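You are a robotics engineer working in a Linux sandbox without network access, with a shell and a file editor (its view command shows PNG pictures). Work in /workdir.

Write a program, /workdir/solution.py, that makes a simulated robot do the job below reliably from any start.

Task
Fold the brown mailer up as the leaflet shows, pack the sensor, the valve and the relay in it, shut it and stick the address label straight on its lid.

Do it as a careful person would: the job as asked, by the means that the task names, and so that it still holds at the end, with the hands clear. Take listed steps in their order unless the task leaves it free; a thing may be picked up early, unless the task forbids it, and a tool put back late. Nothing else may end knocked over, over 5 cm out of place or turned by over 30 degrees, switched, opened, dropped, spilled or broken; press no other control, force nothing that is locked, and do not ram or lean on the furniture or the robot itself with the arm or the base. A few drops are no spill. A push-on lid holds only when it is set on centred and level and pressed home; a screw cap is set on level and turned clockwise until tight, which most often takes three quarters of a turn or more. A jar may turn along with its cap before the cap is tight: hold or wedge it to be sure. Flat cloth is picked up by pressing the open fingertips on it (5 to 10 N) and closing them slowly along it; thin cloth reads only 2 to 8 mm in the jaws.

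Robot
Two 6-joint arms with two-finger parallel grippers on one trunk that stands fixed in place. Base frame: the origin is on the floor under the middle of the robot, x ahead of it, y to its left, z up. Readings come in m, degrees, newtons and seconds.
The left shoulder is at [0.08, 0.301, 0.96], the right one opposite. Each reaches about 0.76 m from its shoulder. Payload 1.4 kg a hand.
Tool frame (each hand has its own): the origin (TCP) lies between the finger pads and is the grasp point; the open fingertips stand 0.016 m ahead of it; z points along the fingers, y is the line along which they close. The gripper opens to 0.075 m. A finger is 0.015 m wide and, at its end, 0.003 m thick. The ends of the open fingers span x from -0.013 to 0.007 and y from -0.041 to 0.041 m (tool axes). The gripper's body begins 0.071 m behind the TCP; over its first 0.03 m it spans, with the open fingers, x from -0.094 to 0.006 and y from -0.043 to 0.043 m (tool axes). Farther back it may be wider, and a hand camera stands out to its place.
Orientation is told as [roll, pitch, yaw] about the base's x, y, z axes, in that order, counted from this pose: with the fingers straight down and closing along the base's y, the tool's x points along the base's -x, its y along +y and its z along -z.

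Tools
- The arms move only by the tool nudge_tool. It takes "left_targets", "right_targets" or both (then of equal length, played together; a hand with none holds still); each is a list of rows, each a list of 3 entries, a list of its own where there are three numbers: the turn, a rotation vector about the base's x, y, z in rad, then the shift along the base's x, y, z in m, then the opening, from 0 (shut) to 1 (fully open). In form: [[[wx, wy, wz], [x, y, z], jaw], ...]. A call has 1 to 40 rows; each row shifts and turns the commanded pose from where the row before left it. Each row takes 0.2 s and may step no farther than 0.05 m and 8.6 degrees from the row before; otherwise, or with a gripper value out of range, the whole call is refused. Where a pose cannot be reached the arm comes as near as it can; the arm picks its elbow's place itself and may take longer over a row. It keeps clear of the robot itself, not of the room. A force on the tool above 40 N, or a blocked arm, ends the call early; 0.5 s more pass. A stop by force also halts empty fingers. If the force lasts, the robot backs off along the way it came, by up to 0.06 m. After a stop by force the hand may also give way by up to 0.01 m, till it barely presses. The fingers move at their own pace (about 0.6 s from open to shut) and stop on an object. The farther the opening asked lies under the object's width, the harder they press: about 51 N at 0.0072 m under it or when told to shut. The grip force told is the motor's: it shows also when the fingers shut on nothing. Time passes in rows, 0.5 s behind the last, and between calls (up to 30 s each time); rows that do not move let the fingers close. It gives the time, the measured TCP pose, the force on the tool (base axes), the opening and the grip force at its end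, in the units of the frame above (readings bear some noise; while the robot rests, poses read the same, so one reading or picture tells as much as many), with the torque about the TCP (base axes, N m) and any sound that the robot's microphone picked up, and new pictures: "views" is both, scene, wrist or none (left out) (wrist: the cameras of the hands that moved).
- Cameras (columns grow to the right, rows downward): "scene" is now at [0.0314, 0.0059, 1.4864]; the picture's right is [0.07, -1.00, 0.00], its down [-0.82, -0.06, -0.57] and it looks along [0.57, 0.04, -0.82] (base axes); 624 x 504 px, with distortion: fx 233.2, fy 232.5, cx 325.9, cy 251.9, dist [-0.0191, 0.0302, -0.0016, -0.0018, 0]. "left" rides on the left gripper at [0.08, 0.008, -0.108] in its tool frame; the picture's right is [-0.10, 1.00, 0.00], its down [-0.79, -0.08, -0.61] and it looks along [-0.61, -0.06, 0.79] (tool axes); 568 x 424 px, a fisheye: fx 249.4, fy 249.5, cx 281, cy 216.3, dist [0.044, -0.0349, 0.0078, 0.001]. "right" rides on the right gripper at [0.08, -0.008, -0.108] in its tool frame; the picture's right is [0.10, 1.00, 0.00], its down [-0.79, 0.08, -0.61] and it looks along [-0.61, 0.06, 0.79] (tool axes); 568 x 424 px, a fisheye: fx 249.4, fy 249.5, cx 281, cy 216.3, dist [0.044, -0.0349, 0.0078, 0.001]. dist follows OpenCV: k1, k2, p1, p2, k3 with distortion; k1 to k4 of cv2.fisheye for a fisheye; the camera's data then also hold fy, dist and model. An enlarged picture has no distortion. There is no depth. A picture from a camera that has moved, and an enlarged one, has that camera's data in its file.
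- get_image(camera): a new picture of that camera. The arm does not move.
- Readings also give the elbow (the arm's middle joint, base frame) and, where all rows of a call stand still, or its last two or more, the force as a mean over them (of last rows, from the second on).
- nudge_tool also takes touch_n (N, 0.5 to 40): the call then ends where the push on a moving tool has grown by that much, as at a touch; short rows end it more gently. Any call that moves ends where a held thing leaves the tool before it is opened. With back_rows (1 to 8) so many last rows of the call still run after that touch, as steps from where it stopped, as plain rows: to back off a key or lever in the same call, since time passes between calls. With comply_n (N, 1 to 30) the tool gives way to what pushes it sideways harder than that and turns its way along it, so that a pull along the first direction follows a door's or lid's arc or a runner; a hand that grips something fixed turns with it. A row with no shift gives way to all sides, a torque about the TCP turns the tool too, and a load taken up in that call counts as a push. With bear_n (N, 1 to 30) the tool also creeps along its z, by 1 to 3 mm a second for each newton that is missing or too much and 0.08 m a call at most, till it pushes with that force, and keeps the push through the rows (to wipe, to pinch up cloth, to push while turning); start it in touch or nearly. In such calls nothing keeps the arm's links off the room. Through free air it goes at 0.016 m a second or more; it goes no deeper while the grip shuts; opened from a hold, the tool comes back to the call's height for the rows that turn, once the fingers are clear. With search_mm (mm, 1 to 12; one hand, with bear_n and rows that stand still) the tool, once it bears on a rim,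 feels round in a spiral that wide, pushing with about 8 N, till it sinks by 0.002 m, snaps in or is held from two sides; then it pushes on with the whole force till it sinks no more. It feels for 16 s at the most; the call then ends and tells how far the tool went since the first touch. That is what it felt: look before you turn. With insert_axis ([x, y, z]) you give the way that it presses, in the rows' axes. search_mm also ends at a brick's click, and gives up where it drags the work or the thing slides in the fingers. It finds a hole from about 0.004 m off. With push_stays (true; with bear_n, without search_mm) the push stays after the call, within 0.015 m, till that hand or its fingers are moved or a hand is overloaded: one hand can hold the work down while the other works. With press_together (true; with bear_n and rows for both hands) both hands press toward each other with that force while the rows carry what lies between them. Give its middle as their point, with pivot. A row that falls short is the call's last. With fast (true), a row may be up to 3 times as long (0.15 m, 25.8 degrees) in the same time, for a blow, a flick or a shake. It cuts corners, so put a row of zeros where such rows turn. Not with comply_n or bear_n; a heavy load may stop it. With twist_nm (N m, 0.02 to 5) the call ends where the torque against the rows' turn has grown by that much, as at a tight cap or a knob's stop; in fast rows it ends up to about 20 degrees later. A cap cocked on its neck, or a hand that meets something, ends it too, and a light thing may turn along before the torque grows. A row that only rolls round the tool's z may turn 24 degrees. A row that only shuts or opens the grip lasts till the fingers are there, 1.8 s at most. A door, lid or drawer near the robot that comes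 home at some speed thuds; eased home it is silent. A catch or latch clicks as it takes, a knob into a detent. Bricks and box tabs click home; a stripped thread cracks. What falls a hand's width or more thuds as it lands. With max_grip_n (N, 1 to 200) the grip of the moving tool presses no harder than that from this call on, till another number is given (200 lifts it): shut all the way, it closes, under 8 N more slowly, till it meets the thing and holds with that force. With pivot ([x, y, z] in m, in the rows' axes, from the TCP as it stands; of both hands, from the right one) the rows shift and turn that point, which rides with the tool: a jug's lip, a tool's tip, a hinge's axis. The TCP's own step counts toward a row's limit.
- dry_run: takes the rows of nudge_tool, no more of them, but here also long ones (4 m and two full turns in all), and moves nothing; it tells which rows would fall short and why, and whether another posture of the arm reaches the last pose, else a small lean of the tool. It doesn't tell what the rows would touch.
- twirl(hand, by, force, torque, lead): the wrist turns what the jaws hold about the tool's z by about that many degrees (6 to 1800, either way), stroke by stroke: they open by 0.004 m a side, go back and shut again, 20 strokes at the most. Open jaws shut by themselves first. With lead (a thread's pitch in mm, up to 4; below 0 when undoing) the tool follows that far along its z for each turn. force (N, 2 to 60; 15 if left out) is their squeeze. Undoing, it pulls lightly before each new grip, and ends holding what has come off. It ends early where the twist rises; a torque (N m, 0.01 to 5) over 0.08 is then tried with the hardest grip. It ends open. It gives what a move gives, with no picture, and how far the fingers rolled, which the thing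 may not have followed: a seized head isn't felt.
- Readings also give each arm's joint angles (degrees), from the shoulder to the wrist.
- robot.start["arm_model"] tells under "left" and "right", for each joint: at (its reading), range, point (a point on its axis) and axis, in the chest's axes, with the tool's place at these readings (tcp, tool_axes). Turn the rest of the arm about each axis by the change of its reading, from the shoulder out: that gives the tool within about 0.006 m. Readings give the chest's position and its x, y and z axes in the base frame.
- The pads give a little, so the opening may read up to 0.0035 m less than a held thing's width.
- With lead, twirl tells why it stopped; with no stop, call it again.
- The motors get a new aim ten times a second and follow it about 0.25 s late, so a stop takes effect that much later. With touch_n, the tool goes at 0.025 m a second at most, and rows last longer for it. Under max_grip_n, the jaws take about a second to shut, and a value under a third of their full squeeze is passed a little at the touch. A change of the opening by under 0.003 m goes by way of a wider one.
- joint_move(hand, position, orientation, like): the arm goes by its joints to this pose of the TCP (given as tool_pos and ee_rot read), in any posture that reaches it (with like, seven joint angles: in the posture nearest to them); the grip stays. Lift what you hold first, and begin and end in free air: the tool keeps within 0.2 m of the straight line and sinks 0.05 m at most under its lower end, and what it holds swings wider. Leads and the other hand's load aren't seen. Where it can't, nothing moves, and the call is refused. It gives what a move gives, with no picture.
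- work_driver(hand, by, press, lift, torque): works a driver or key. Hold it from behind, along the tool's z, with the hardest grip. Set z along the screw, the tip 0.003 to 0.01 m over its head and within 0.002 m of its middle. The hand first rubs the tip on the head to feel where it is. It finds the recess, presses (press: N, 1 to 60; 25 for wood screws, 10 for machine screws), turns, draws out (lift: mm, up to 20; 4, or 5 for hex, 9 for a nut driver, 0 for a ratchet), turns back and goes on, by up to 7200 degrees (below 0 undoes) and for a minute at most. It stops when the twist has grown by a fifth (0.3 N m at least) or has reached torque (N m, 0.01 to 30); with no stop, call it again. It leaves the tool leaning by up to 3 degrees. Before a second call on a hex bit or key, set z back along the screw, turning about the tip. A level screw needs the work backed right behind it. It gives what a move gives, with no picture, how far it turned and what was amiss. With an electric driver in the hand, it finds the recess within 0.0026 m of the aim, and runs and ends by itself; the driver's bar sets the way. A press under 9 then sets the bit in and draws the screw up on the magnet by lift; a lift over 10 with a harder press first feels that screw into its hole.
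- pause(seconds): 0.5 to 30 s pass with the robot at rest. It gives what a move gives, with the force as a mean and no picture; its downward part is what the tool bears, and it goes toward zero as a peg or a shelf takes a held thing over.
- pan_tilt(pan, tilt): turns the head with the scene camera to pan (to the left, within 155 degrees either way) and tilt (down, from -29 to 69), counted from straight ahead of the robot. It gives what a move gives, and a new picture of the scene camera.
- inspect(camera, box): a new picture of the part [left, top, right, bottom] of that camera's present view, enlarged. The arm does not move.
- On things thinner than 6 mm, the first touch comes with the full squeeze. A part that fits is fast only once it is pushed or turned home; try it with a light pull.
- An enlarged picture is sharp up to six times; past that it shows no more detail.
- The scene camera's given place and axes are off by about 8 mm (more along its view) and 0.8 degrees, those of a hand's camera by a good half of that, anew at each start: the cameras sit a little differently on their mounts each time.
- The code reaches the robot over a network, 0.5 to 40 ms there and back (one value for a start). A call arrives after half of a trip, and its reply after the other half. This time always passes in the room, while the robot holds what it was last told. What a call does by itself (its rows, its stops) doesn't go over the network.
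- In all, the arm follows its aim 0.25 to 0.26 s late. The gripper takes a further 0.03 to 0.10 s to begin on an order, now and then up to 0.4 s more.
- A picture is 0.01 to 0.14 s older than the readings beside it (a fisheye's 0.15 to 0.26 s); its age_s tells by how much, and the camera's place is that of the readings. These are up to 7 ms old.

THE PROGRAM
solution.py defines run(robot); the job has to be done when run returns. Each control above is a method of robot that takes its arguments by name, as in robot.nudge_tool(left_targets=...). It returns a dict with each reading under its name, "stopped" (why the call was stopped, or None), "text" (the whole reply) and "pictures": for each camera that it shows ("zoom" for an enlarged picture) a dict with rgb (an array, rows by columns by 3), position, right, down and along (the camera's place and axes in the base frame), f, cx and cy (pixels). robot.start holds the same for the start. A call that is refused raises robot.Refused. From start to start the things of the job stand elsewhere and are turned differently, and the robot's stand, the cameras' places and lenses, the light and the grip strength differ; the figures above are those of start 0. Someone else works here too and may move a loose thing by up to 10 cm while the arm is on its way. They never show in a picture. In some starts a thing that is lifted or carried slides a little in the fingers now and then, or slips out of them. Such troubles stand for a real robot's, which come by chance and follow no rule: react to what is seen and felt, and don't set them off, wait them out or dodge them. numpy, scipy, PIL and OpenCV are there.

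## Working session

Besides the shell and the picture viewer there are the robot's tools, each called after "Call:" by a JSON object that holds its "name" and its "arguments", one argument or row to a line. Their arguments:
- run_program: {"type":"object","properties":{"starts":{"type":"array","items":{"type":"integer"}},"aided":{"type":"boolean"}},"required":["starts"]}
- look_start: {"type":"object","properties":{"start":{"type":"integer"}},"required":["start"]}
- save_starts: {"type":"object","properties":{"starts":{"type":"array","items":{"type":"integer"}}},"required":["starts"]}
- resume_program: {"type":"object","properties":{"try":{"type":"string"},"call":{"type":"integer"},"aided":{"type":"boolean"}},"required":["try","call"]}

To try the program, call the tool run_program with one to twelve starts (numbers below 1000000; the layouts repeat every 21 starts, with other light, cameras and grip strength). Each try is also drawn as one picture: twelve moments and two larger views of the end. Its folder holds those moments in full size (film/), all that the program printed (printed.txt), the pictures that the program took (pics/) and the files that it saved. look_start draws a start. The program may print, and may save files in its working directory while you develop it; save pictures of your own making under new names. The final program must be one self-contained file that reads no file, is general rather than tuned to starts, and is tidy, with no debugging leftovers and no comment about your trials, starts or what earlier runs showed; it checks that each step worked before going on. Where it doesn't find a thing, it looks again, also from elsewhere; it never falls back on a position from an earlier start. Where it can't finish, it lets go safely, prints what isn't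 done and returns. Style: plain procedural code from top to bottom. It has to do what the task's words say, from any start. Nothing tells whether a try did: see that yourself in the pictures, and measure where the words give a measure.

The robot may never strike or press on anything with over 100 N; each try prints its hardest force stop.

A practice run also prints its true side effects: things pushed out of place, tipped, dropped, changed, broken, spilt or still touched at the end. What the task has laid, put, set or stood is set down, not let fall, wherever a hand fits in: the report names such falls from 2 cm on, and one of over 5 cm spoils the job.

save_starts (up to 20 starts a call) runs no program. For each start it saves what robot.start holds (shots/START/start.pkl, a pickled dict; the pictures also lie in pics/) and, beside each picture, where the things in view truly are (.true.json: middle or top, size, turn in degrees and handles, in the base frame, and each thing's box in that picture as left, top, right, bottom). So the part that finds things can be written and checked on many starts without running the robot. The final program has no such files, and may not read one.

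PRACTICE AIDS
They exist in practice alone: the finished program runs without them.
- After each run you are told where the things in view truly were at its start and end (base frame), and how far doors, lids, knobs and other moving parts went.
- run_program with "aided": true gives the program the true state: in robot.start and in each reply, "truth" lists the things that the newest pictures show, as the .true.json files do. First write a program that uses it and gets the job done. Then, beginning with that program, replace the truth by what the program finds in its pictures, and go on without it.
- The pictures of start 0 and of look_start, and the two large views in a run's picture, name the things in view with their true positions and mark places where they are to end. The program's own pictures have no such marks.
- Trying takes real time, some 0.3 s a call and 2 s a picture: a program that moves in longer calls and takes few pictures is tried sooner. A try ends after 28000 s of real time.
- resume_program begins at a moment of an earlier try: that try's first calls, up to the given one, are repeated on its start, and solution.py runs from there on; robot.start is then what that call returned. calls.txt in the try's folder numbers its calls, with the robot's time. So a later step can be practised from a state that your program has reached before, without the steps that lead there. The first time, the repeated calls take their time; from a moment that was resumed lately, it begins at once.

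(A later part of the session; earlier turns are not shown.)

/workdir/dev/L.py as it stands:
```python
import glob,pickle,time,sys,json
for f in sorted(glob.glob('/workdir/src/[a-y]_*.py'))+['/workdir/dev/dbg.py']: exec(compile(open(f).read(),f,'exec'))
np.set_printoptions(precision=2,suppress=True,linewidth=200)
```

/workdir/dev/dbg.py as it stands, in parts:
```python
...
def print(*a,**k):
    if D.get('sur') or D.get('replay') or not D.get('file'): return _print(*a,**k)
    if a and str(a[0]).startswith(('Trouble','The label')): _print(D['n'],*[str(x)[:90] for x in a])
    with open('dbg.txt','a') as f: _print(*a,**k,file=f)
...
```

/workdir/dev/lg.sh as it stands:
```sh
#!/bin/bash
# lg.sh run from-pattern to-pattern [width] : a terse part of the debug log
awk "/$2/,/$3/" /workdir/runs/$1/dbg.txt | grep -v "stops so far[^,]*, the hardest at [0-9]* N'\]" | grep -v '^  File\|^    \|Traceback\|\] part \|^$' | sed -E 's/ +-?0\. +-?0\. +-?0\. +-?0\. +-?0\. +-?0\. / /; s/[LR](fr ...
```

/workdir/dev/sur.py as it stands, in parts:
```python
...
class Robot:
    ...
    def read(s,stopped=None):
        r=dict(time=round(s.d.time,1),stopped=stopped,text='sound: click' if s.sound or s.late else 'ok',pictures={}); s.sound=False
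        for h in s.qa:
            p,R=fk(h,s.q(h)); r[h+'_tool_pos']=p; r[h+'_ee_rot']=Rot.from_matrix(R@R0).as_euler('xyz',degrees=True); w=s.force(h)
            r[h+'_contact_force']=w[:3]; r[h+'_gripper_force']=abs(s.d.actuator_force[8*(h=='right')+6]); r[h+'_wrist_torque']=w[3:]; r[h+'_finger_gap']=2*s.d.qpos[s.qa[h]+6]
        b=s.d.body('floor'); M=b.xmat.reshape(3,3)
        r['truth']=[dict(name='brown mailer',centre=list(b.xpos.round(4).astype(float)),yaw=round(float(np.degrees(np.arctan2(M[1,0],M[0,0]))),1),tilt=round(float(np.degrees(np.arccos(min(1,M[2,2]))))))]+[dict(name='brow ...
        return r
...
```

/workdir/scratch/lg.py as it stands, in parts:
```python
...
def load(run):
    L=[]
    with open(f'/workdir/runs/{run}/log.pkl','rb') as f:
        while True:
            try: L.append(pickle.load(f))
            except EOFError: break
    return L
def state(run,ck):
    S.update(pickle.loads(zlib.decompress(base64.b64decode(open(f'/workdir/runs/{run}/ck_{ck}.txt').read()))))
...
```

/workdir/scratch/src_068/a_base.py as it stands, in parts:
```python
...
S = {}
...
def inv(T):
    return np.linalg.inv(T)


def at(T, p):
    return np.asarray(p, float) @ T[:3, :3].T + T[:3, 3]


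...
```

```bash
cd /workdir; cat src/f_fold.py
```

```text
# ---------------------------------------------------------------- creasing the flat blank

OTHER = {'left': 'right', 'right': 'left'}
LETTER = {'left': 'L', 'right': 'R'}


def park():
    travel(**{h: [parked(h)] for h in SIDE})


def check(moved=8, **unsure):
    """Parks the hands and looks at the mailer; the keywords tell by how much its folds may differ from what was meant."""
    park()
    return look(moved=moved, unsure=unsure)


def fold(name):
    return S['folds'].get(name, 0)


def lift(height=70, **jaws):
    """Takes the load off the named hands, sets their jaws, and raises them."""
    ways = {h: shifted(S[h]['way'], force=np.zeros(3)) for h in jaws}
    move(**{h: [w] + [{**w, 'jaw': jaws[h]}] * (3 if abs(jaws[h] - S[h]['jaw']) > 3 else 0) + [shifted(w, height * Z)]
            for h, w in ways.items()})


def stretch(h, x, y):
    """How far the fingers have to slant ahead, as a tangent, for the hand to reach down to a place on the mailer."""
    return np.clip((np.linalg.norm(at(S['box'], [x, y, 0])[:2] - [60, 300 * SIDE[h]]) - 490) / 170, 0, 0.6)


def crease(h, hinge, out, closing, length, force, slant):
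    """A flap that hand h folds: a point of its hinge, the way to its free edge, the force that it takes there,
    and how the fingers slant along the hinge."""
    return dict(h=h, hinge=np.array([*hinge, CARD / 2]), out=out, closing=closing, length=length, force=force, slant=slant)


def on_flap(c, angle, inset=0, push=0, turning=0, drop=0, lean=4.5, jaw=OPEN):
    """The way that puts the outer finger's pad under a flap at an angle, pushing toward its hinge and round it."""
    out = c['out']
    along, normal = out * cos(angle) + Z * sin(angle), Z * cos(angle) - out * sin(angle)
    place = c['hinge'] + (c['length'] - inset) * along - CARD / 2 * normal - drop * Z
    slant = c['slant'] * (1 + 0.75 * np.clip((angle - 10) / 50, 0, 1))
    sign = out @ c['closing']
    return aim(place, -out * sin(lean) - Z * cos(lean) + slant, sign * (out * cos(lean) - Z * sin(lean)),
               [min(5, 30 * np.linalg.norm(slant)), sign * jaw / 2, 16], turning * normal - push * along, jaw=jaw)


def pin(h, x, y, lean, ahead=0, force=16):
    """The way of shut fingers that hold the card down."""
    return aim([x, y, CARD + 1], [SIDE[h] * sin(lean), ahead, -cos(lean)], -X, force=-force * Z, jaw=0)


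def idle(w, up=0, **more):
    """The same way without its force, and higher."""
    return shifted(w, up * Z, np.zeros(3), **more)


def pinned(h, hold, ways, step=8):
    """Moves hand h, while the other one holds the card down and leans against its push."""
    leaning = [{**hold, 'force': hold['force'] + w['force'] * [-0.7, -0.7, 0]} for w in ways]
    move(step=step, **{h: ways, OTHER[h]: leaning})


def set_down(h, w, hold, jaw=0, height=80):
    """Brings hand h close over its way w, and the other one to its hold, which it comes to with that opening."""
    g = OTHER[h]
    travel(**{h: [idle(w, height, jaw=w['jaw']), idle(w, 25)], g: [idle(hold, height, jaw=jaw), idle(hold, 30)]})
    before = S['box']
    look(h)
    w, hold = ({**v, 'pose': S['box'] @ inv(before) @ v['pose']} for v in (w, hold))
    move(step=6, **{h: [idle(w, 8)], g: [idle(hold)] + [idle(hold, jaw=0)] * (3 if jaw else 0) + [hold]})
    settle(h, close=1.2)
    return hold


def catch_edge(c, hold, top, push):
    """Lifts a flat flap by the friction of one pad on its edge, far enough for it to stay off the table."""
    h, force = c['h'], c['force']
    for attempt in range(4):
        start = on_flap(c, 0, -6)
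        pinned(h, hold, [start, shifted(start, force=-5 * Z), on_flap(c, 0, -6, 1, -3), on_flap(c, 0, 0, 3, -3),
                         on_flap(c, 0, 0, push, -5)], 4)
        debug('in', miss(h))
        rise = np.degrees(np.array([0, 4.5, 14, 28]) / c['length'])
        for angle, share in zip(rise, (-0.55, 0.17, 0.45, 0.72)):
            pinned(h, hold, [on_flap(c, angle, 0, push, share * force)], 5)
        pinned(h, hold, [on_flap(c, (rise[-1] + top) / 2, 0, push, force), on_flap(c, top, 0, push, force)], 7)
        caught = -miss(h) @ c['out'] < 22
        debug('catch', caught, miss(h))
        pinned(h, hold, [on_flap(c, top), on_flap(c, 0.7 * top, -6), on_flap(c, 0.3 * top, -10)], 12)
        if caught:
            return
    raise Failed('the edge of a flap slips off the finger')


def swept(c, angle, effort=1, jaw=24):
    """The way of the finger that takes a flap round: under its edge at first, then on its outer face."""
    t = np.clip((angle - 45) / 40, 0, 1)
    drop = min(12, c['length'] * sin(min(angle, 90)) - 1.5) * (1 - t)
    return on_flap(c, angle, 13 * t, effort * (3.5 - 2.8 * t), effort * c['force'] * (1 + 0.15 * t), drop, 18,
                   OPEN + t * (jaw - OPEN))


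def sweep(c, rest, top):
    """The ways that take a flap from where it rests to an angle."""
    under = swept(c, rest, 0)
    ways = [shifted(under, 10 * c['out'], jaw=under['jaw']), shifted(under, force=-2.5 * c['out'])]
    ways += [swept(c, a) for a in np.linspace(rest + 12, min(top, 168), int((top - rest) / 13))]
    return ways + [on_flap(c, 172, 10, -0.5 * c['force'], 4 + 2.5 * c['force'], 0, 18, 24)] * (top == 180)


def let_go(c, top, bottom):
    return [swept(c, a, 0) for a in range(top, bottom - 1, -15)]


def crease_back_ear(h):
    s = SIDE[h]
    ear = crease(h, (-90 * s, 85), -s * X, -X, 54, 2.6, 0.7 * stretch(h, -50 * s, 85) * Y)
    rest = fold('back_ear' + LETTER[h])
    hold = set_down(h, on_flap(ear, 0, -6) if rest < 13 else sweep(ear, rest, 180)[0],
                    pin(OTHER[h], 38 * s, 85, 17, max(0.45, stretch(OTHER[h], 35 * s, 90)), 14))
    if rest < 13:
        catch_edge(ear, hold, 45, 7)
    pinned(h, hold, sweep(ear, max(rest, 12), 180), 9)
    pinned(h, hold, let_go(ear, 160, 70), 14)
    lift(**{h: S[h]['jaw'], OTHER[h]: 0})
    S['folds']['back_ear' + LETTER[h]] = 90


def wall_frame(wall, angle):
    """The mailer's axes, turned along with the front or the back wall."""
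    t = 1 if wall == 'back' else -1
    return S['box'] @ turn(t * X, angle, np.array([0, 59 * t, CARD / 2]))


def start_front_crease():
    """Pins the front wall and tilts the rest of the blank up by an ear: the wall then stays off the table."""
    grasp, hold = aim([-90, 85, 25], stretch('left', -75, 95) * Y - Z, -X), pin('right', 35, -73, 12)
    travel(left=[idle(grasp, 70, jaw=40)], right=[idle(hold, 90, jaw=0), idle(hold, 20)])
    move(step=10, left=[grasp], right=[idle(hold), hold])
    move(rest=2, left=[{**grasp, 'jaw': 0}])
    debug('pinch', gap('left'), miss('left'))
    require(gap('left') > 0.8, 'the fingers have missed the ear')

    def tilted(angle, force):
        T = wall_frame('front', -angle) @ inv(S['box'])
        return {**grasp, 'pose': T @ grasp['pose'], 'force': T[:3, 2] * force}

    move(step=12, left=[tilted(a, min(3.2, a / 4)) for a in (12, 24, 38)])
    debug('tilted', miss('left'))
    move(step=15, left=[tilted(24, 0), tilted(12, 0), tilted(6, 0), tilted(0, -1)],
         right=[shifted(hold, force=-8 * Z), idle(hold), idle(hold, 10), idle(hold, 25)])
    lift(left=40, right=0)
    S['folds']['front'] = 12


def crease_front():
    wall = crease('left', (-38, -59), -Y, Y, 65, 4.5, 0.4 * X)
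    rest = fold('front')
    hold = set_down('left', sweep(wall, rest, 180)[0], pin('right', 15, -18, 50))
    if rest < 35:
        pinned('left', hold, sweep(wall, rest, 90) + let_go(wall, 80, 35))
    far = pin('right', 22, 30, 50)
    move(step=10, right=[idle(hold), idle(hold, 15), idle(far, 15), idle(far), far])
    ways = sweep(wall, max(rest, 40), 180)
    pinned('left', far, ways)
    debug('178', miss('left'))
    if miss('left')[1] < -5:
        S['left']['trim'][:3] -= 0.7 * (miss('left')[1] + 3) * S['box'][:3, 1]
        pinned('left', far, ways[-3:])
        debug('178b', miss('left'))
        S['left']['trim'] = np.zeros(6)
    pinned('left', far, let_go(wall, 165, 60), 12)
    lift(left=S['left']['jaw'], right=0)
    S['folds'].update(front=86, front_earL=-39, front_earR=-39)


def crease_front_ear(h):
    """Pushes a front ear round till it lies on the wall, which the other hand holds."""
    s = SIDE[h]

    def behind(angle, force):
        along, normal = -s * X * cos(angle) + Y * sin(angle), s * X * sin(angle) + Y * cos(angle)
        return aim([-90 * s, -60, 38] + 35 * along - 7 * normal, [0.3 * s, 0.02, -1] + 0.3 * normal, -X, force=force * normal, jaw=0)

    rest = int(fold('front_ear' + LETTER[h]))
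    hold = aim([55 * s, -61, 40], [-0.45 * s, 0, -1], -s * Y, force=-12 * Z, jaw=0)
    hold = set_down(h, behind(rest - 30, 0), hold, jaw=40)
    pinned(h, hold, [behind(rest - 30, 0), behind(rest, 1)] + [behind(a, 3) for a in range(rest + 20, 165, 15)] + [behind(175, 6)], 9)
    debug('ear', miss(h))
    pinned(h, hold, [behind(a, 0) for a in range(160, 59, -20)], 14)
    lift(**{h: 0, OTHER[h]: 30})
    S['folds']['front_ear' + LETTER[h]] = 90


# ---------------------------------------------------------------- rolling the side walls

def rolling(h, angle, effort=1):
    """The way of the finger that takes a side flap up (to 90) and its inner wall over and down (to 270).

    The other finger comes down behind the outer wall.
    """
    out = -SIDE[h] * X

    def toward(a):
        return out * cos(a) + Z * sin(a)

    rise, over = min(angle, 90), max(angle - 90, 0)
    place = (93 * out + CARD / 2 * Z + 65.5 * toward(rise) + 6.5 * toward(rise + over / 2) + 44 * toward(angle)
             - np.interp(angle, [18, 35, 55], [14, 8, 2.5]) * toward(angle + 90) + 22 * Y)
    lean = np.interp(angle, [55, 90, 150, 180, 225, 245], [50, 32, 30, 22, 6, -6])
    jaw = np.interp(angle, [85, 135, 180, 200, 225, 250, 270], [0, 60, 58, 50, 40, 24, 12])
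    force = (np.interp(angle, [85, 105, 200, 240], [2, 4.5, 4.5, 2]) * toward(angle + 90)
             - np.interp(angle, [30, 90, 130, 170], [0.5, 2, 1, 0]) * toward(angle))
    force = force if angle < 190 else force * Z
    return aim(place, -out * sin(lean) - Z * cos(lean) + np.interp(angle, [20, 70], [0.4, 0.9]) * Y,
               SIDE[h] * (out * cos(lean) - Z * sin(lean)),
               [0, -SIDE[h] * (jaw / 2 + np.interp(angle, [150, 210], [2.5, 0])), 16], effort * force, jaw=jaw)


def crease_side(h):
    """Gets a pad under a side flap while the other hand lifts the mailer by its front wall, and creases the flap.

    Returns the way of that other hand, which still holds the wall.
    """
    s, g = SIDE[h], OTHER[h]

    def under(angle, force):
        along, normal = -s * X * cos(angle) + Z * sin(angle), s * X * sin(angle) + Z * cos(angle)
        lean, jaw = np.interp(angle, [40, 90], [50, 30]), np.interp(angle, [45, 85], [OPEN, 45])
        return aim([-93 * s, -15, 0] + 131 * along, [s * sin(lean), np.interp(angle, [15, 60], [0.15, 0.5]), -cos(lean)], -X,
                   [0, s * jaw / 2, -8], force * (normal - 0.25 * along), jaw=jaw)

    beside = shifted(under(14, 0), -34 * s * X, jaw=OPEN)
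    hold = set_down(h, beside, aim([42 * s, -61, 38], [-0.7 * s, 0, -1], -s * Y, force=-2 * Z, jaw=0), jaw=36)
    move(step=14, **{h: [beside, under(14, 0)], g: [idle(hold, 56)] * 2})
    hold = shifted(hold, force=-14 * Z)
    move(step=10, **{h: [under(14, 0.5), under(14, 1.2), under(14, 1.4)], g: [idle(hold, 25), idle(hold), hold]})
    debug('down')
    pinned(h, hold, [under(a, 2) for a in range(22, 93, 10)], 12)
    debug('up', miss(h))
    pinned(h, hold, [under(a, 0) for a in (80, 60, 45, 30)] + [shifted(under(30, 0), [-75 * s, 0, 20])], 20)
    S['folds']['outer' + LETTER[h]] = 42
    return hold


def on_back_ear(h, angle, lean, force=(0, 0, 0)):
    """The way that pinches a back ear while its wall stands at an angle."""
    place = at(inv(S['box']) @ wall_frame('back', angle), [-90 * SIDE[h], 100, 27])
    return aim(place, [0, sin(lean), -cos(lean)], -X, force=force, jaw=0)


def raise_back(h):
    """Stands the back wall up by its ear, in several goes, and returns the way that holds it so."""
    g = OTHER[h]
    hold = pin(g, 35 * SIDE[h], -12, 18, 0.5)
    rest = fold('back')
    travel(**{h: [idle(on_back_ear(h, rest, 12), 80, jaw=36)], g: [idle(hold, 150, jaw=0), idle(hold, 40)]})
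    move(step=12, **{g: [idle(hold), shifted(hold, force=-8 * Z)]})
    for _ in range(8):
        lean = next(a for a in range(-2, 40, 2) if margin(h, idle(on_back_ear(h, rest, a), 15)['pose']) > 3)
        grasp = on_back_ear(h, rest, lean)
        move(step=14, **{h: [idle(grasp, 12, jaw=36), idle(grasp)]})
        settle(h, close=2, tries=2)
        move(rest=2, **{h: [grasp]})
        require(gap(h) > 0.8, 'the fingers have missed the ear')
        S[h]['trim'] = np.zeros(6)
        spin = min(56 - lean, 87 - rest)
        ways = [on_back_ear(h, rest + a, lean + a, -6 * Z) for a in np.linspace(0, spin, 6)]
        move(step=11, **{h: ways})
        rep(h, 'raised')
        S['folds']['back'] = rest + spin
        look(moved=4, unsure={'back': 5}, needed=False)
        lean += spin
        if lean + 87 - S['folds']['back'] < 58:
            break
        move(step=15, **{h: [idle(w) for w in ways[-2:1:-1]] + [idle(ways[2], jaw=36)] * 2})
        rest = 0.56 * S['folds']['back'] - 11
    lift(140, **{g: 0})
    travel(**{g: [parked(g)]})
    for least in (85, 85, 83.5):
        lean = min(lean + 87 - S['folds']['back'], 62)
        S['folds']['back'] = 87
        held = on_back_ear(h, 87, lean, -9 * Z)
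        move(step=8, **{h: [held]})
        look(moved=4, unsure={'back': 4})
        if least < S['folds']['back'] < 177 - least:
            return held
    raise Failed('the back wall does not stand up')


def roll_side(h, hold):
    """Stands a creased side flap up, turns its inner wall over and down, and squeezes it till the tabs click."""
    beside = shifted(rolling(h, 28, 0), -25 * SIDE[h] * X, jaw=0)
    travel(**{h: [shifted(beside, [-20 * SIDE[h], 0, 90], jaw=0), beside]})
    pinned(h, hold, [rolling(h, 28, 0)] + [rolling(h, a, np.clip((a - 40) / 45, 0.1, 1)) for a in range(36, 91, 9)], 12)
    debug('up', miss(h))
    pinned(h, hold, [rolling(h, a) for a in range(105, 181, 15)], 10)
    debug('level', miss(h))
    pinned(h, hold, [rolling(h, a) for a in range(195, 241, 15)], 8)
    debug('down', miss(h), gap(h)); peek('down')
    pinned(h, hold, [rolling(h, a) for a in (250, 260, 270)], 6)
    seat_tabs(h)
    lift(90, **{h: 36})
    lift(90, **{OTHER[h]: 36})
    S['folds'].update({name + LETTER[h]: 90 for name in ('outer', 'top', 'inner')})


def seat_tabs(h):
    """Squeezes a rolled wall, then slides down it till the palm presses its tabs home."""
    def astride(z, inward, force=0, jaw=0):
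        w = aim([-89.5 * SIDE[h], 25, z], [-SIDE[h] * sin(inward), 1, -cos(inward)],
                [-cos(inward), 0, SIDE[h] * sin(inward)], force=-force * Z, jaw=jaw)
        return {**w, 'point': np.array([7, 0, -55.0])}

    for inward in (4, 10, 10):
        if inward > 4:
            move(step=10, **{h: [astride(22, inward, jaw=28)] * 2})
        move(step=6, rest=4, **{h: [astride(26, inward)]})
        rep(h, 'squeezed'); debug('')
        if gap(h) < 11:
            move(step=6, rest=1, options=dict(max_grip_n=8), **{h: [astride(26, -2)]})
            move(step=6, rest=2, **{h: [astride(14, -2, 8), astride(14, -2, 20)]})
            rep(h, 'pressed'); debug('')
        move(step=10, options=dict(max_grip_n=200), **{h: [astride(20, -2, jaw=gap(h) + 4)]})
        if S['clicks'] > 1:
            return


def press_side(h):
    """Presses a rolled wall down from above."""
    top = aim([-87.5 * SIDE[h], -5, 69], 0.35 * Y - Z, SIDE[h] * Y, jaw=0)
    above = shifted(top, [-30 * SIDE[h], -30, 70], jaw=0)
    travel(**{h: [above, shifted(top, 12 * Z)]})
    settle(h, close=1)
    move(step=6, rest=2, **{h: [shifted(top, force=-3 * Z), shifted(top, force=-20 * Z)]})
    move(step=15, **{h: [idle(top), idle(top, 15), above]})
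```

```bash
cd /workdir; dev/lg.sh 068_start33 'CHECKPOINT 17' 'CHECKPOINT 19' 250; echo; dev/lg.sh 068_start39 'CHECKPOINT 17' 'CHECKPOINT 19' 250
```

```text
CHECKPOINT 17 call 337 t 639.5
 done: the left wing
 margin 338 right -8 0 [ -6. 56. 63. 92. 24. -118.]
[340] steer [-3.6 -8.4 -5.9] [0. 0. 0.] | Rlidwing=69 front=90 Linner=92 Lwalltop=88 Rwalltop=89 box[ -0. -11. 2.] y-0 t0
[341] steer [-4.6 -3.6 -2.7] [2.2 5. 3.5] | Rlidwing=86 front=90 Linner=92 Lwalltop=88 Rwalltop=89 lid=-1 box[ -0. -11. 2.] y-0 t0
[342] steer [-3.7 -0.4 -1.5] [4.9 7.2 5.2] | Rlidwing=103 front=90 Linner=92 Lwalltop=88 Rwalltop=89 lid=-2 box[ -0. -11. 2.] y-0 t0
[343] steer [-1. 0.4 -0.1] [7.2 7.4 6. ] | Rlidwing=118 front=90 Linner=92 Lwalltop=88 lid=-3 Rwalltop=89 box[ -0. -11. 2.] y-0 t0
[344] steer [-3.9 -3.7 3. ] [7.8 7.2 6.1] | Rlidwing=136 front=90 lid=-4 Linner=92 Lwalltop=88 Rwalltop=89 box[ -0. -11. 2.] y-0 t0
[345] flat r at [ 52.3 64.1 132.5] miss [ 1.5 -3.7 4.2] rot [-2.5 1.1 0.8] F [-2.2 -5.6 1.1] gap 5.6 grip 58
 margin 346 right -4 5 [ -4. 53. 67. 89. 23. -115.]
[350] look [ 0.4 -8.3 0.4] {'lid': 0, 'wingR': 93} 0.64 | Rwalltop=89 Rlidwing=92 Rinner=90 Llidwing=75 Lwalltop=88 box[ -0. -11. 1.] y-0 t0
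CHECKPOINT 18 call 350 t 667.7
 done: the right wing
[360] pinch l at [-37.7 73.5 213.2] miss [ 0.3 -3.7 -0.2] rot [-0.9 -0.4 -0.2] F [-0.8 -3.3 0.7] gap 1.9 grip 59
[361] turned -32 l at [-36.2 93.8 172.7] miss [1.8 2.3 5.4] rot [ 0.2 -1.5 0.9] F [ 1.8 -2.7 2.9] gap 1.9 grip 59
[362] turned | Rwalltop=89 tuckflap=111 Rinner=90 Llidwing=75 lid=-21 Rlidwing=92 front=91 box[-1. -2. 1.] y-1 t0
[366] tipped l at [-61.2 9.6 163.9] miss [-3.2 20.3 30.4] rot [ 5.4 -3.8 4. ] F [-4.2 4.5 8.3] gap 0.0 grip 45
[370] look [ -6.5 -18.8 11. ] {'back': 80, 'lid': 27, 'tuck': 56} 0.91 | Llidwing=77 Rwalltop=89 Lwalltop=95 Rlidwing=92 Rinner=90 box[ -8. -21. 1.] y10 t0
CHECKPOINT 19 call 370 t 712.1

CHECKPOINT 17 call 325 t 625.0
 done: the left wing
[328] steer [-4.5 -6.3 -3.2] [0. 0. 0.] | Rlidwing=71 front=90 Linner=91 Lwalltop=88 Rwalltop=89 box[10. -8. 1.] y-1 t0
[329] steer [-5.6 -4. -1.9] [2.7 3.8 1.9] | Rlidwing=89 front=90 Linner=91 Lwalltop=88 Rwalltop=89 lid=-1 box[10. -8. 1.] y-1 t0
[330] steer [-3.5 -0.3 -0.7] [6. 6.2 3. ] | Rlidwing=104 front=90 Linner=91 Lwalltop=88 Rwalltop=89 lid=-3 box[10. -8. 1.] y-1 t0
[331] steer [-0.1 0.3 0.1] [8.1 6.4 3.5] | Rlidwing=118 front=90 Linner=91 Lwalltop=88 lid=-3 Rwalltop=89 box[10. -8. 1.] y-1 t0
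[332] steer [-3.2 -2.4 2.8] [8.2 6.2 3.4] | Rlidwing=136 front=90 lid=-3 Linner=91 Lwalltop=88 Rwalltop=89 box[10. -8. 1.] y-1 t0
[333] flat r at [ 53.5 61.6 131. ] miss [ 2.7 -5.7 2.8] rot [-1.8 0.8 0.5] F [-1.8 -5.6 -0.5] gap 5.7 grip 50
[338] look [ 2.1 -6.3 -0.5] {'lid': 0, 'wingR': 93} 0.71 | Rwalltop=89 Rlidwing=92 Rinner=90 Lwalltop=88 Llidwing=91 box[10. -8. 1.] y-1 t0
CHECKPOINT 18 call 338 t 652.5
 done: the right wing
[348] pinch l at [-37. 73.4 211.4] miss [ 1. -3.9 -1.9] rot [-0.9 -0.5 0.5] F [0.9 1.8 0.3] gap 1.9 grip 50
[349] turned -30 l at [-39.4 92.9 173.4] miss [-1.4 4.6 5.2] rot [ 1. -0.5 2. ] F [-0. -3.3 4.3] gap 1.9 grip 50
[350] turned | Rwalltop=89 tuckflap=112 Rinner=90 Llidwing=88 lid=-20 Rlidwing=92 front=90 box[ 8. -1. 1.] y-1 t0
[354] tipped l at [-59.4 -18.4 120.4] miss [ -1.4 -7.7 -13.1] rot [-3.6 1.7 -0.6] F [0.6 1.5 2.9] gap 0.1 grip 38
[358] look [ -6.1 -12.6 3.9] {'back': 88, 'lid': 27, 'tuck': 56} 0.83 | Rlidwing=92 Rwalltop=89 Llidwing=88 Lwalltop=88 Rinner=90 box[ 2. -14. 1.] y3 t0
CHECKPOINT 19 call 358 t 698.9
```

```bash
cd /workdir; dev/lg.sh 068_start33 'CHECKPOINT 15' 'CHECKPOINT 17' 250; echo; dev/lg.sh 068_start39 'CHECKPOINT 19' 'Trouble' 250
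```

```text
CHECKPOINT 15 call 313 t 583.7
 done: placing the packed box
[318] pinch l at [-112.2 59.6 137.6] miss [ 2.2 -1.4 0.8] rot [ 0. -0.4 -0.3] F [-1.1 -2.9 0.2] gap 2.3 grip 59
[318] pinch r at [112.3 60.1 137.7] miss [-2.1 -1. 0.9] rot [ 0.4 -0.3 0.4] F [1.9 1. 2.4] gap 2.1 grip 59
[324] look [-0.5 -1.5 2.9] {'lid': 2, 'wingL': 53, 'wingR': 58} 0.79 | Rwalltop=89 Rlidwing=56 Rinner=90 Llidwing=52 Lwalltop=88 box[-1. -4. 1.] y2 t0
CHECKPOINT 16 call 324 t 609.5
 done: the wings
[327] steer [ 1.3 -7.2 -4.4] [0. 0. 0.] | Llidwing=73 front=91 Rinner=90 Lwalltop=88 Rwalltop=89 Linner=92 box[-3. -7. 2.] y-0 t0
[328] steer [ 2.1 -7.9 -2.3] [-0.8 4.3 2.6] | Llidwing=88 front=91 Lwalltop=88 Rinner=90 Rwalltop=89 Linner=92 box[-3. -7. 2.] y-0 t0
[329] steer [ 4.7 -1.3 2.7] [-2.1 9.1 4. ] | Llidwing=106 front=91 Rinner=90 Rwalltop=89 Lwalltop=88 lid=-2 box[-3. -7. 2.] y-0 t0
[330] steer [ 1.4 -0.5 2.1] [-4.9 9.9 2.4] | Llidwing=118 front=91 Rinner=90 Rwalltop=89 lid=-1 Lwalltop=88 box[-3. -7. 2.] y-0 t0
[331] steer [1.3 1.2 3.1] [-5.7 10.2 1.1] | Llidwing=136 front=91 lid=-1 Rinner=90 Rwalltop=89 Lwalltop=88 box[-3. -7. 2.] y-0 t0
[332] flat l at [-55. 67. 130.9] miss [-4.3 1.1 2.7] rot [-1.1 -0.6 -0.9] F [-1.2 -3.7 2.3] gap 6.5 grip 24
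[337] look [-2.1 -4.6 1. ] {'lid': 0, 'wingL': 93} 0.75 | Rwalltop=89 Rlidwing=56 Rinner=90 Lwalltop=88 Llidwing=92 box[-3. -7. 1.] y-0 t0
CHECKPOINT 17 call 337 t 639.5

CHECKPOINT 19 call 358 t 698.9
 done: the tuck flap
[366] lid 22.0 | Rwalltop=89 Rlidwing=92 Rinner=90 Llidwing=88 front=90 Lwalltop=88 lid=22 box[ 8. -2. 1.] y-1 t0
[368] look left [ 1.5 1. -0.1] [-0.1 0.1 0.4 -0. -0. -0. ] 0.8 | Rwalltop=89 Rlidwing=92 Rinner=90 Llidwing=88 front=90 Lwalltop=88 lid=22 box[ 8. -2. 1.] y-1 t0
[368] lid 22.399891922043764 89.68940929369491 51.75877408911712 | Rwalltop=89 Rlidwing=92 Rinner=90 Llidwing=88 front=90 Lwalltop=88 lid=22 box[ 6. -3. 1.] y-0 t0
[374] steer [-1.9 0.7 1.1] [1.5 2.7 6.5] in -0.1 gap 75.1 74.3 | Rwalltop=89 tuckflap=70 Rlidwing=92 lid=36 Rinner=90 Llidwing=88 front=90 box[ 6. -3. 1.] y-0 t0
[375] steer [-2.4 3.1 0.6] [2.5 0.6 6.8] in 2.4 gap 67.1 67.1 | tuckflap=87 Rwalltop=89 Rlidwing=92 lid=40 Rinner=90 Llidwing=88 front=90 box[ 6. -3. 1.] y-0 t0
[376] steer [-3.2 3.4 0.1] [ 3.8 -1.8 7.3] in 2.9 gap 60.5 60.1 | tuckflap=98 Rwalltop=89 Rlidwing=92 lid=43 Rinner=90 Llidwing=88 front=90 box[ 6. -3. 1.] y-0 t0
[377] steer [-3.3 1.6 -1.5] [ 5.1 -3.1 8.3] in 2.1 gap 54.9 54.5 | tuckflap=106 Rwalltop=89 Rlidwing=92 lid=46 Rinner=90 Llidwing=88 front=90 box[ 6. -3. 1.] y-0 t0
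[378] steer [-3.2 0.5 -0.7] [ 6.4 -3.6 8.7] in 0.7 gap 49.3 48.6 | tuckflap=114 Rlidwing=92 Rwalltop=89 lid=47 Rinner=90 front=90 Llidwing=88 box[ 6. -3. 1.] y-0 t0
[379] steer [-3.1 3.1 0.1] [ 7.6 -5.8 9.1] in 2.8 gap 48.8 48.6 | tuckflap=117 Rlidwing=92 Rwalltop=89 lid=48 Rinner=90 front=90 Llidwing=88 box[ 6. -3. 1.] y-0 t0
[380] steer [-1.6 4.6 3.3] [ 8.2 -9. 8.1] in 3.6 gap 48.8 48.6 | tuckflap=118 Rlidwing=92 Rwalltop=89 lid=51 Rinner=90 front=90 Llidwing=88 box[ 6. -3. 1.] y-0 t0
[381] steer [-0.1 5.9 8.1] [ 8.3 -13.4 5.1] in 5.1 gap 48.7 48.6 | tuckflap=119 Rlidwing=92 Rwalltop=89 lid=54 Rinner=90 front=90 Llidwing=88 box[ 6. -3. 1.] y-0 t0
[381] l at [ 24.9 -36.6 86.8] miss [-0.1 5.9 8.1] rot [2.3 0.8 3.8] F [-1.4 -1.7 2.8] gap 48.7 grip 1
[382] swing | tuckflap=119 Rlidwing=92 Rwalltop=89 lid=54 Rinner=90 front=90 Llidwing=88 box[ 6. -3. 1.] y-0 t0
[383] l at [ 19.9 -14.1 79.2] miss [-5.1 -2.5 -4.8] rot [-0.4 1.8 0.6] F [ 0.2 -1.7 3.7] gap 65.7 grip 0
[384] let go | Rwalltop=89 tuckflap=63 Rlidwing=92 Rinner=90 lid=85 front=90 Llidwing=89 box[ 6. -3. 1.] y-0 t0
[385] pressed l at [ 25. -10.2 70.3] miss [0. 3.5 1.8] rot [0.3 0.4 0.4] F [-0.1 -1. 10.8] gap 65.8 grip 0
[386] pressed | Rwalltop=89 Rlidwing=92 tuckflap=44 lid=88 Rinner=90 front=90 Lwalltop=88 box[ 6. -3. 1.] y-0 t0
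[391] lid 49.0 | Llidwing=89 Lwalltop=88 tuckflap=53 Linner=91 lid=52 front=90 back=88 box[ 6. -3. 1.] y-0 t0
[393] look left [-3. 2.5 0. ] [-0.1 -0.2 -1. 0.1 0.2 -0.2] 0.92 | Llidwing=89 Lwalltop=88 tuckflap=53 Linner=91 lid=52 front=90 back=88 box[ 6. -3. 1.] y-0 t0
[393] lid 49.602772617042035 87.97189312989121 51.54920861756199 | Llidwing=89 Lwalltop=88 tuckflap=53 Linner=91 lid=52 front=90 back=88 box[ 9. -5. 1.] y-0 t0
[395] look [ 1.2 -3.3 -0.1] {} 0.85 | Rwalltop=89 Rlidwing=92 Lwalltop=88 Llidwing=89 Rinner=90 box[ 9. -5. 1.] y-0 t0
<run_path>.Failed: the lid does not stay shut
 | Rwalltop=89 Rlidwing=92 Lwalltop=88 Llidwing=89 Rinner=90 box[ 8. -2. 1.] y-0 t0
Trouble: the lid does not stay shut
```

```bash
cd /workdir; cat scratch/lg.py; cat dev/km.py; cat dev/sub.py
```

```text
exec(open('/workdir/dev/L.py').read())
def load(run):
    L=[]
    with open(f'/workdir/runs/{run}/log.pkl','rb') as f:
        while True:
            try: L.append(pickle.load(f))
            except EOFError: break
    return L
def state(run,ck):
    S.update(pickle.loads(zlib.decompress(base64.b64decode(open(f'/workdir/runs/{run}/ck_{ck}.txt').read()))))
def pics(run):
    out=[]
    for n,r in load(run):
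        for k,p in r.get('pictures',{}).items():
            p=dict(p); p['rgb']=cv2.imdecode(p['rgb'],1); p['truth']={t['name']:t for t in r.get('truth') or []}; p['key']=k; out.append(p)
    return out
def bright(im,q=93): return np.clip(im*(225/np.percentile(im,q)),0,255).astype('u1')
"kinematic margins of the late steps"
exec(open('/workdir/scratch/lg.py').read())
REC={}; ST=['']
def note(h,w):
    q=joints_for(h,w['pose']); m=margin(h,w['pose']); k=(ST[0],h[0])
    o=np.vstack([chain(h,q)[0][3:5], at(w['pose'],[[88,0,-120],[-96,45,-70],[-96,-45,-70]])])
    bx=min([x-(205 if z<1010 else 185) for x,y,z in o if abs(y)<230]+[99])
    r=REC.setdefault(k,[99,None,99,999])
    if m<r[0]: r[0]=round(m); r[1]=q.round().astype(int).tolist()
    r[2]=min(r[2],round(bx)); r[3]=min(r[3],round(o[:,2].min()-TABLE))
def move(step=30,rest=0,options=None,**ways):
    for h,ws in ways.items():
        for w in ws:
            for v in between(h,S[h]['way'],w,step): note(h,v)
            S[h]['way']=w; S[h]['jaw']=S[h]['jaw'] if w['jaw'] is None else w['jaw']
    return 'click'
def settle(*a,**k): pass
def look(*a,**k): return 0
def peek(*a,**k): pass
def rep(*a,**k): pass
def debug(*a,**k): pass
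def miss(h): return np.zeros(3)
def gap(h): return 2
def do(f,*a):
    ST[0]=f.__name__; return f(*a)
def show():
    for k,r in REC.items():
        if r[0]<6 or r[2]<0 or r[3]<20: print('   ',k,r)
    REC.clear()
if __name__=='__main__':
  for bx,by in((412,15),(430,15),(430,-45),(412,-45),(425,80)):
    state('062_start1','packing'); S['left']['offsets']*=0; S['right']['offsets']*=0
    S['box']=flat_pose(bx,by,-90); print(bx,by)
    do(turn_wings); do(flatten_wing,'left'); do(flatten_wing,'right'); hold=do(hold_rim); do(turn_tuck,hold); do(tip_lid,hold); do(tuck_in,hold); do(press_lid,hold); ST[0]='see'; travel(left=[aim([-125,0,170],X-Z,Y)]); park(); S['pinch']=((0,-1),39,18,0); do(lay_label); park(); S['pinch']=((20,1),30,18,0); do(lay_label)
    show()
def sub(f,*pairs):
    s=open(f).read()
    for a,b in zip(pairs[::2],pairs[1::2]):
        assert s.count(a)==1,(f,a,s.count(a)); s=s.replace(a,b)
    open(f,'w').write(s)
```

```bash
cd /workdir; cat > scratch/t.py <<'E'
exec(open('/workdir/scratch/lg.py').read())
import sys
L=load('068_start33'); state('068_start33','17')
for i in range(334,351):
    n,r=L[i-1]
    t={x['name']:x for x in r.get('truth') or []}
    w=[ (k,round(v['now'])) for k,v in t.items() if 'wing' in k]
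    if 'left_tool_pos' in r:
        print(i,n,w, at(inv(S['box']),np.array(r['left_tool_pos'])*1000).round(), at(inv(S['box']),np.array(r['right_tool_pos'])*1000).round(), r.get('time'))
    else: print(i,n,w)
print(S['box'].round())
E
python3 scratch/t.py; ls runs/068_start33 | head -30; ls runs/068_start33/film
```

```text
334 nudge_tool [('brown mailer left lid wing', 92), ('brown mailer right lid wing', 56)] [-163.   49.  144.] [ 34. -56. 144.] 633.2
335 nudge_tool [('brown mailer right lid wing', 56), ('brown mailer left lid wing', 92)] [-429.  -96.  211.] [ 355. -175.  223.] 638.8
336 nudge_tool [('brown mailer right lid wing', 56), ('brown mailer left lid wing', 92)] [-431.  -99.  211.] [ 355. -175.  223.] 639.5
337 inspect [('brown mailer right lid wing', 56), ('brown mailer left lid wing', 92)]
338 nudge_tool [('brown mailer right lid wing', 56)] [-30. -75.  94.] [141.  61. 125.] 645.2
339 nudge_tool [('brown mailer right lid wing', 56)] [-30. -76.  54.] [133.  64. 124.] 649.1
340 nudge_tool [('brown mailer right lid wing', 69)] [-30. -75.  55.] [116.  56. 125.] 650.2
341 nudge_tool [('brown mailer right lid wing', 86)] [-28. -76.  55.] [104.  59. 128.] 651.3
342 nudge_tool [('brown mailer right lid wing', 103)] [-27. -77.  55.] [ 93.  60. 129.] 652.7
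343 nudge_tool [('brown mailer right lid wing', 118)] [-27. -77.  55.] [ 85.  61. 131.] 653.7
344 nudge_tool [('brown mailer right lid wing', 136)] [-27. -77.  55.] [ 72.  58. 133.] 654.6
345 nudge_tool [('brown mailer right lid wing', 172)] [-30. -76.  54.] [ 73.  71. 133.] 656.3
346 nudge_tool [('brown mailer right lid wing', 92)] [-30. -76.  54.] [178.  74. 144.] 659.1
347 nudge_tool [('brown mailer right lid wing', 92), ('brown mailer left lid wing', 91)] [-25. -70. 146.] [179.  74. 143.] 662.4
348 nudge_tool [('brown mailer right lid wing', 92), ('brown mailer left lid wing', 75)] [-432.  -96.  210.] [ 356. -172.  223.] 667.0
349 nudge_tool [('brown mailer right lid wing', 92), ('brown mailer left lid wing', 75)] [-432.  -97.  210.] [ 358. -173.  222.] 667.7
350 inspect [('brown mailer right lid wing', 92), ('brown mailer left lid wing', 75)]
[[  0.   1.   0. 406.]
 [ -1.   0.   0. -25.]
 [  0.   0.   1. 740.]
 [  0.   0.   0.   1.]]
calls.txt
ck_01.n
ck_01.txt
ck_02.n
ck_02.txt
ck_03.n
ck_03.txt
ck_04.n
ck_04.txt
ck_05.n
ck_05.txt
ck_06.n
ck_06.txt
ck_07.n
ck_07.txt
ck_08.n
ck_08.txt
ck_09.n
ck_09.txt
ck_10.n
ck_10.txt
ck_11.n
ck_11.txt
ck_12.n
ck_12.txt
ck_13.n
ck_13.txt
ck_14.n
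ck_14.txt
ck_15.n
00_0s.png
01_42s.png
02_58s.png
03_93s.png
04_136s.png
05_178s.png
06_255s.png
07_319s.png
08_446s.png
09_620s.png
10_689s.png
11_795s.png
```

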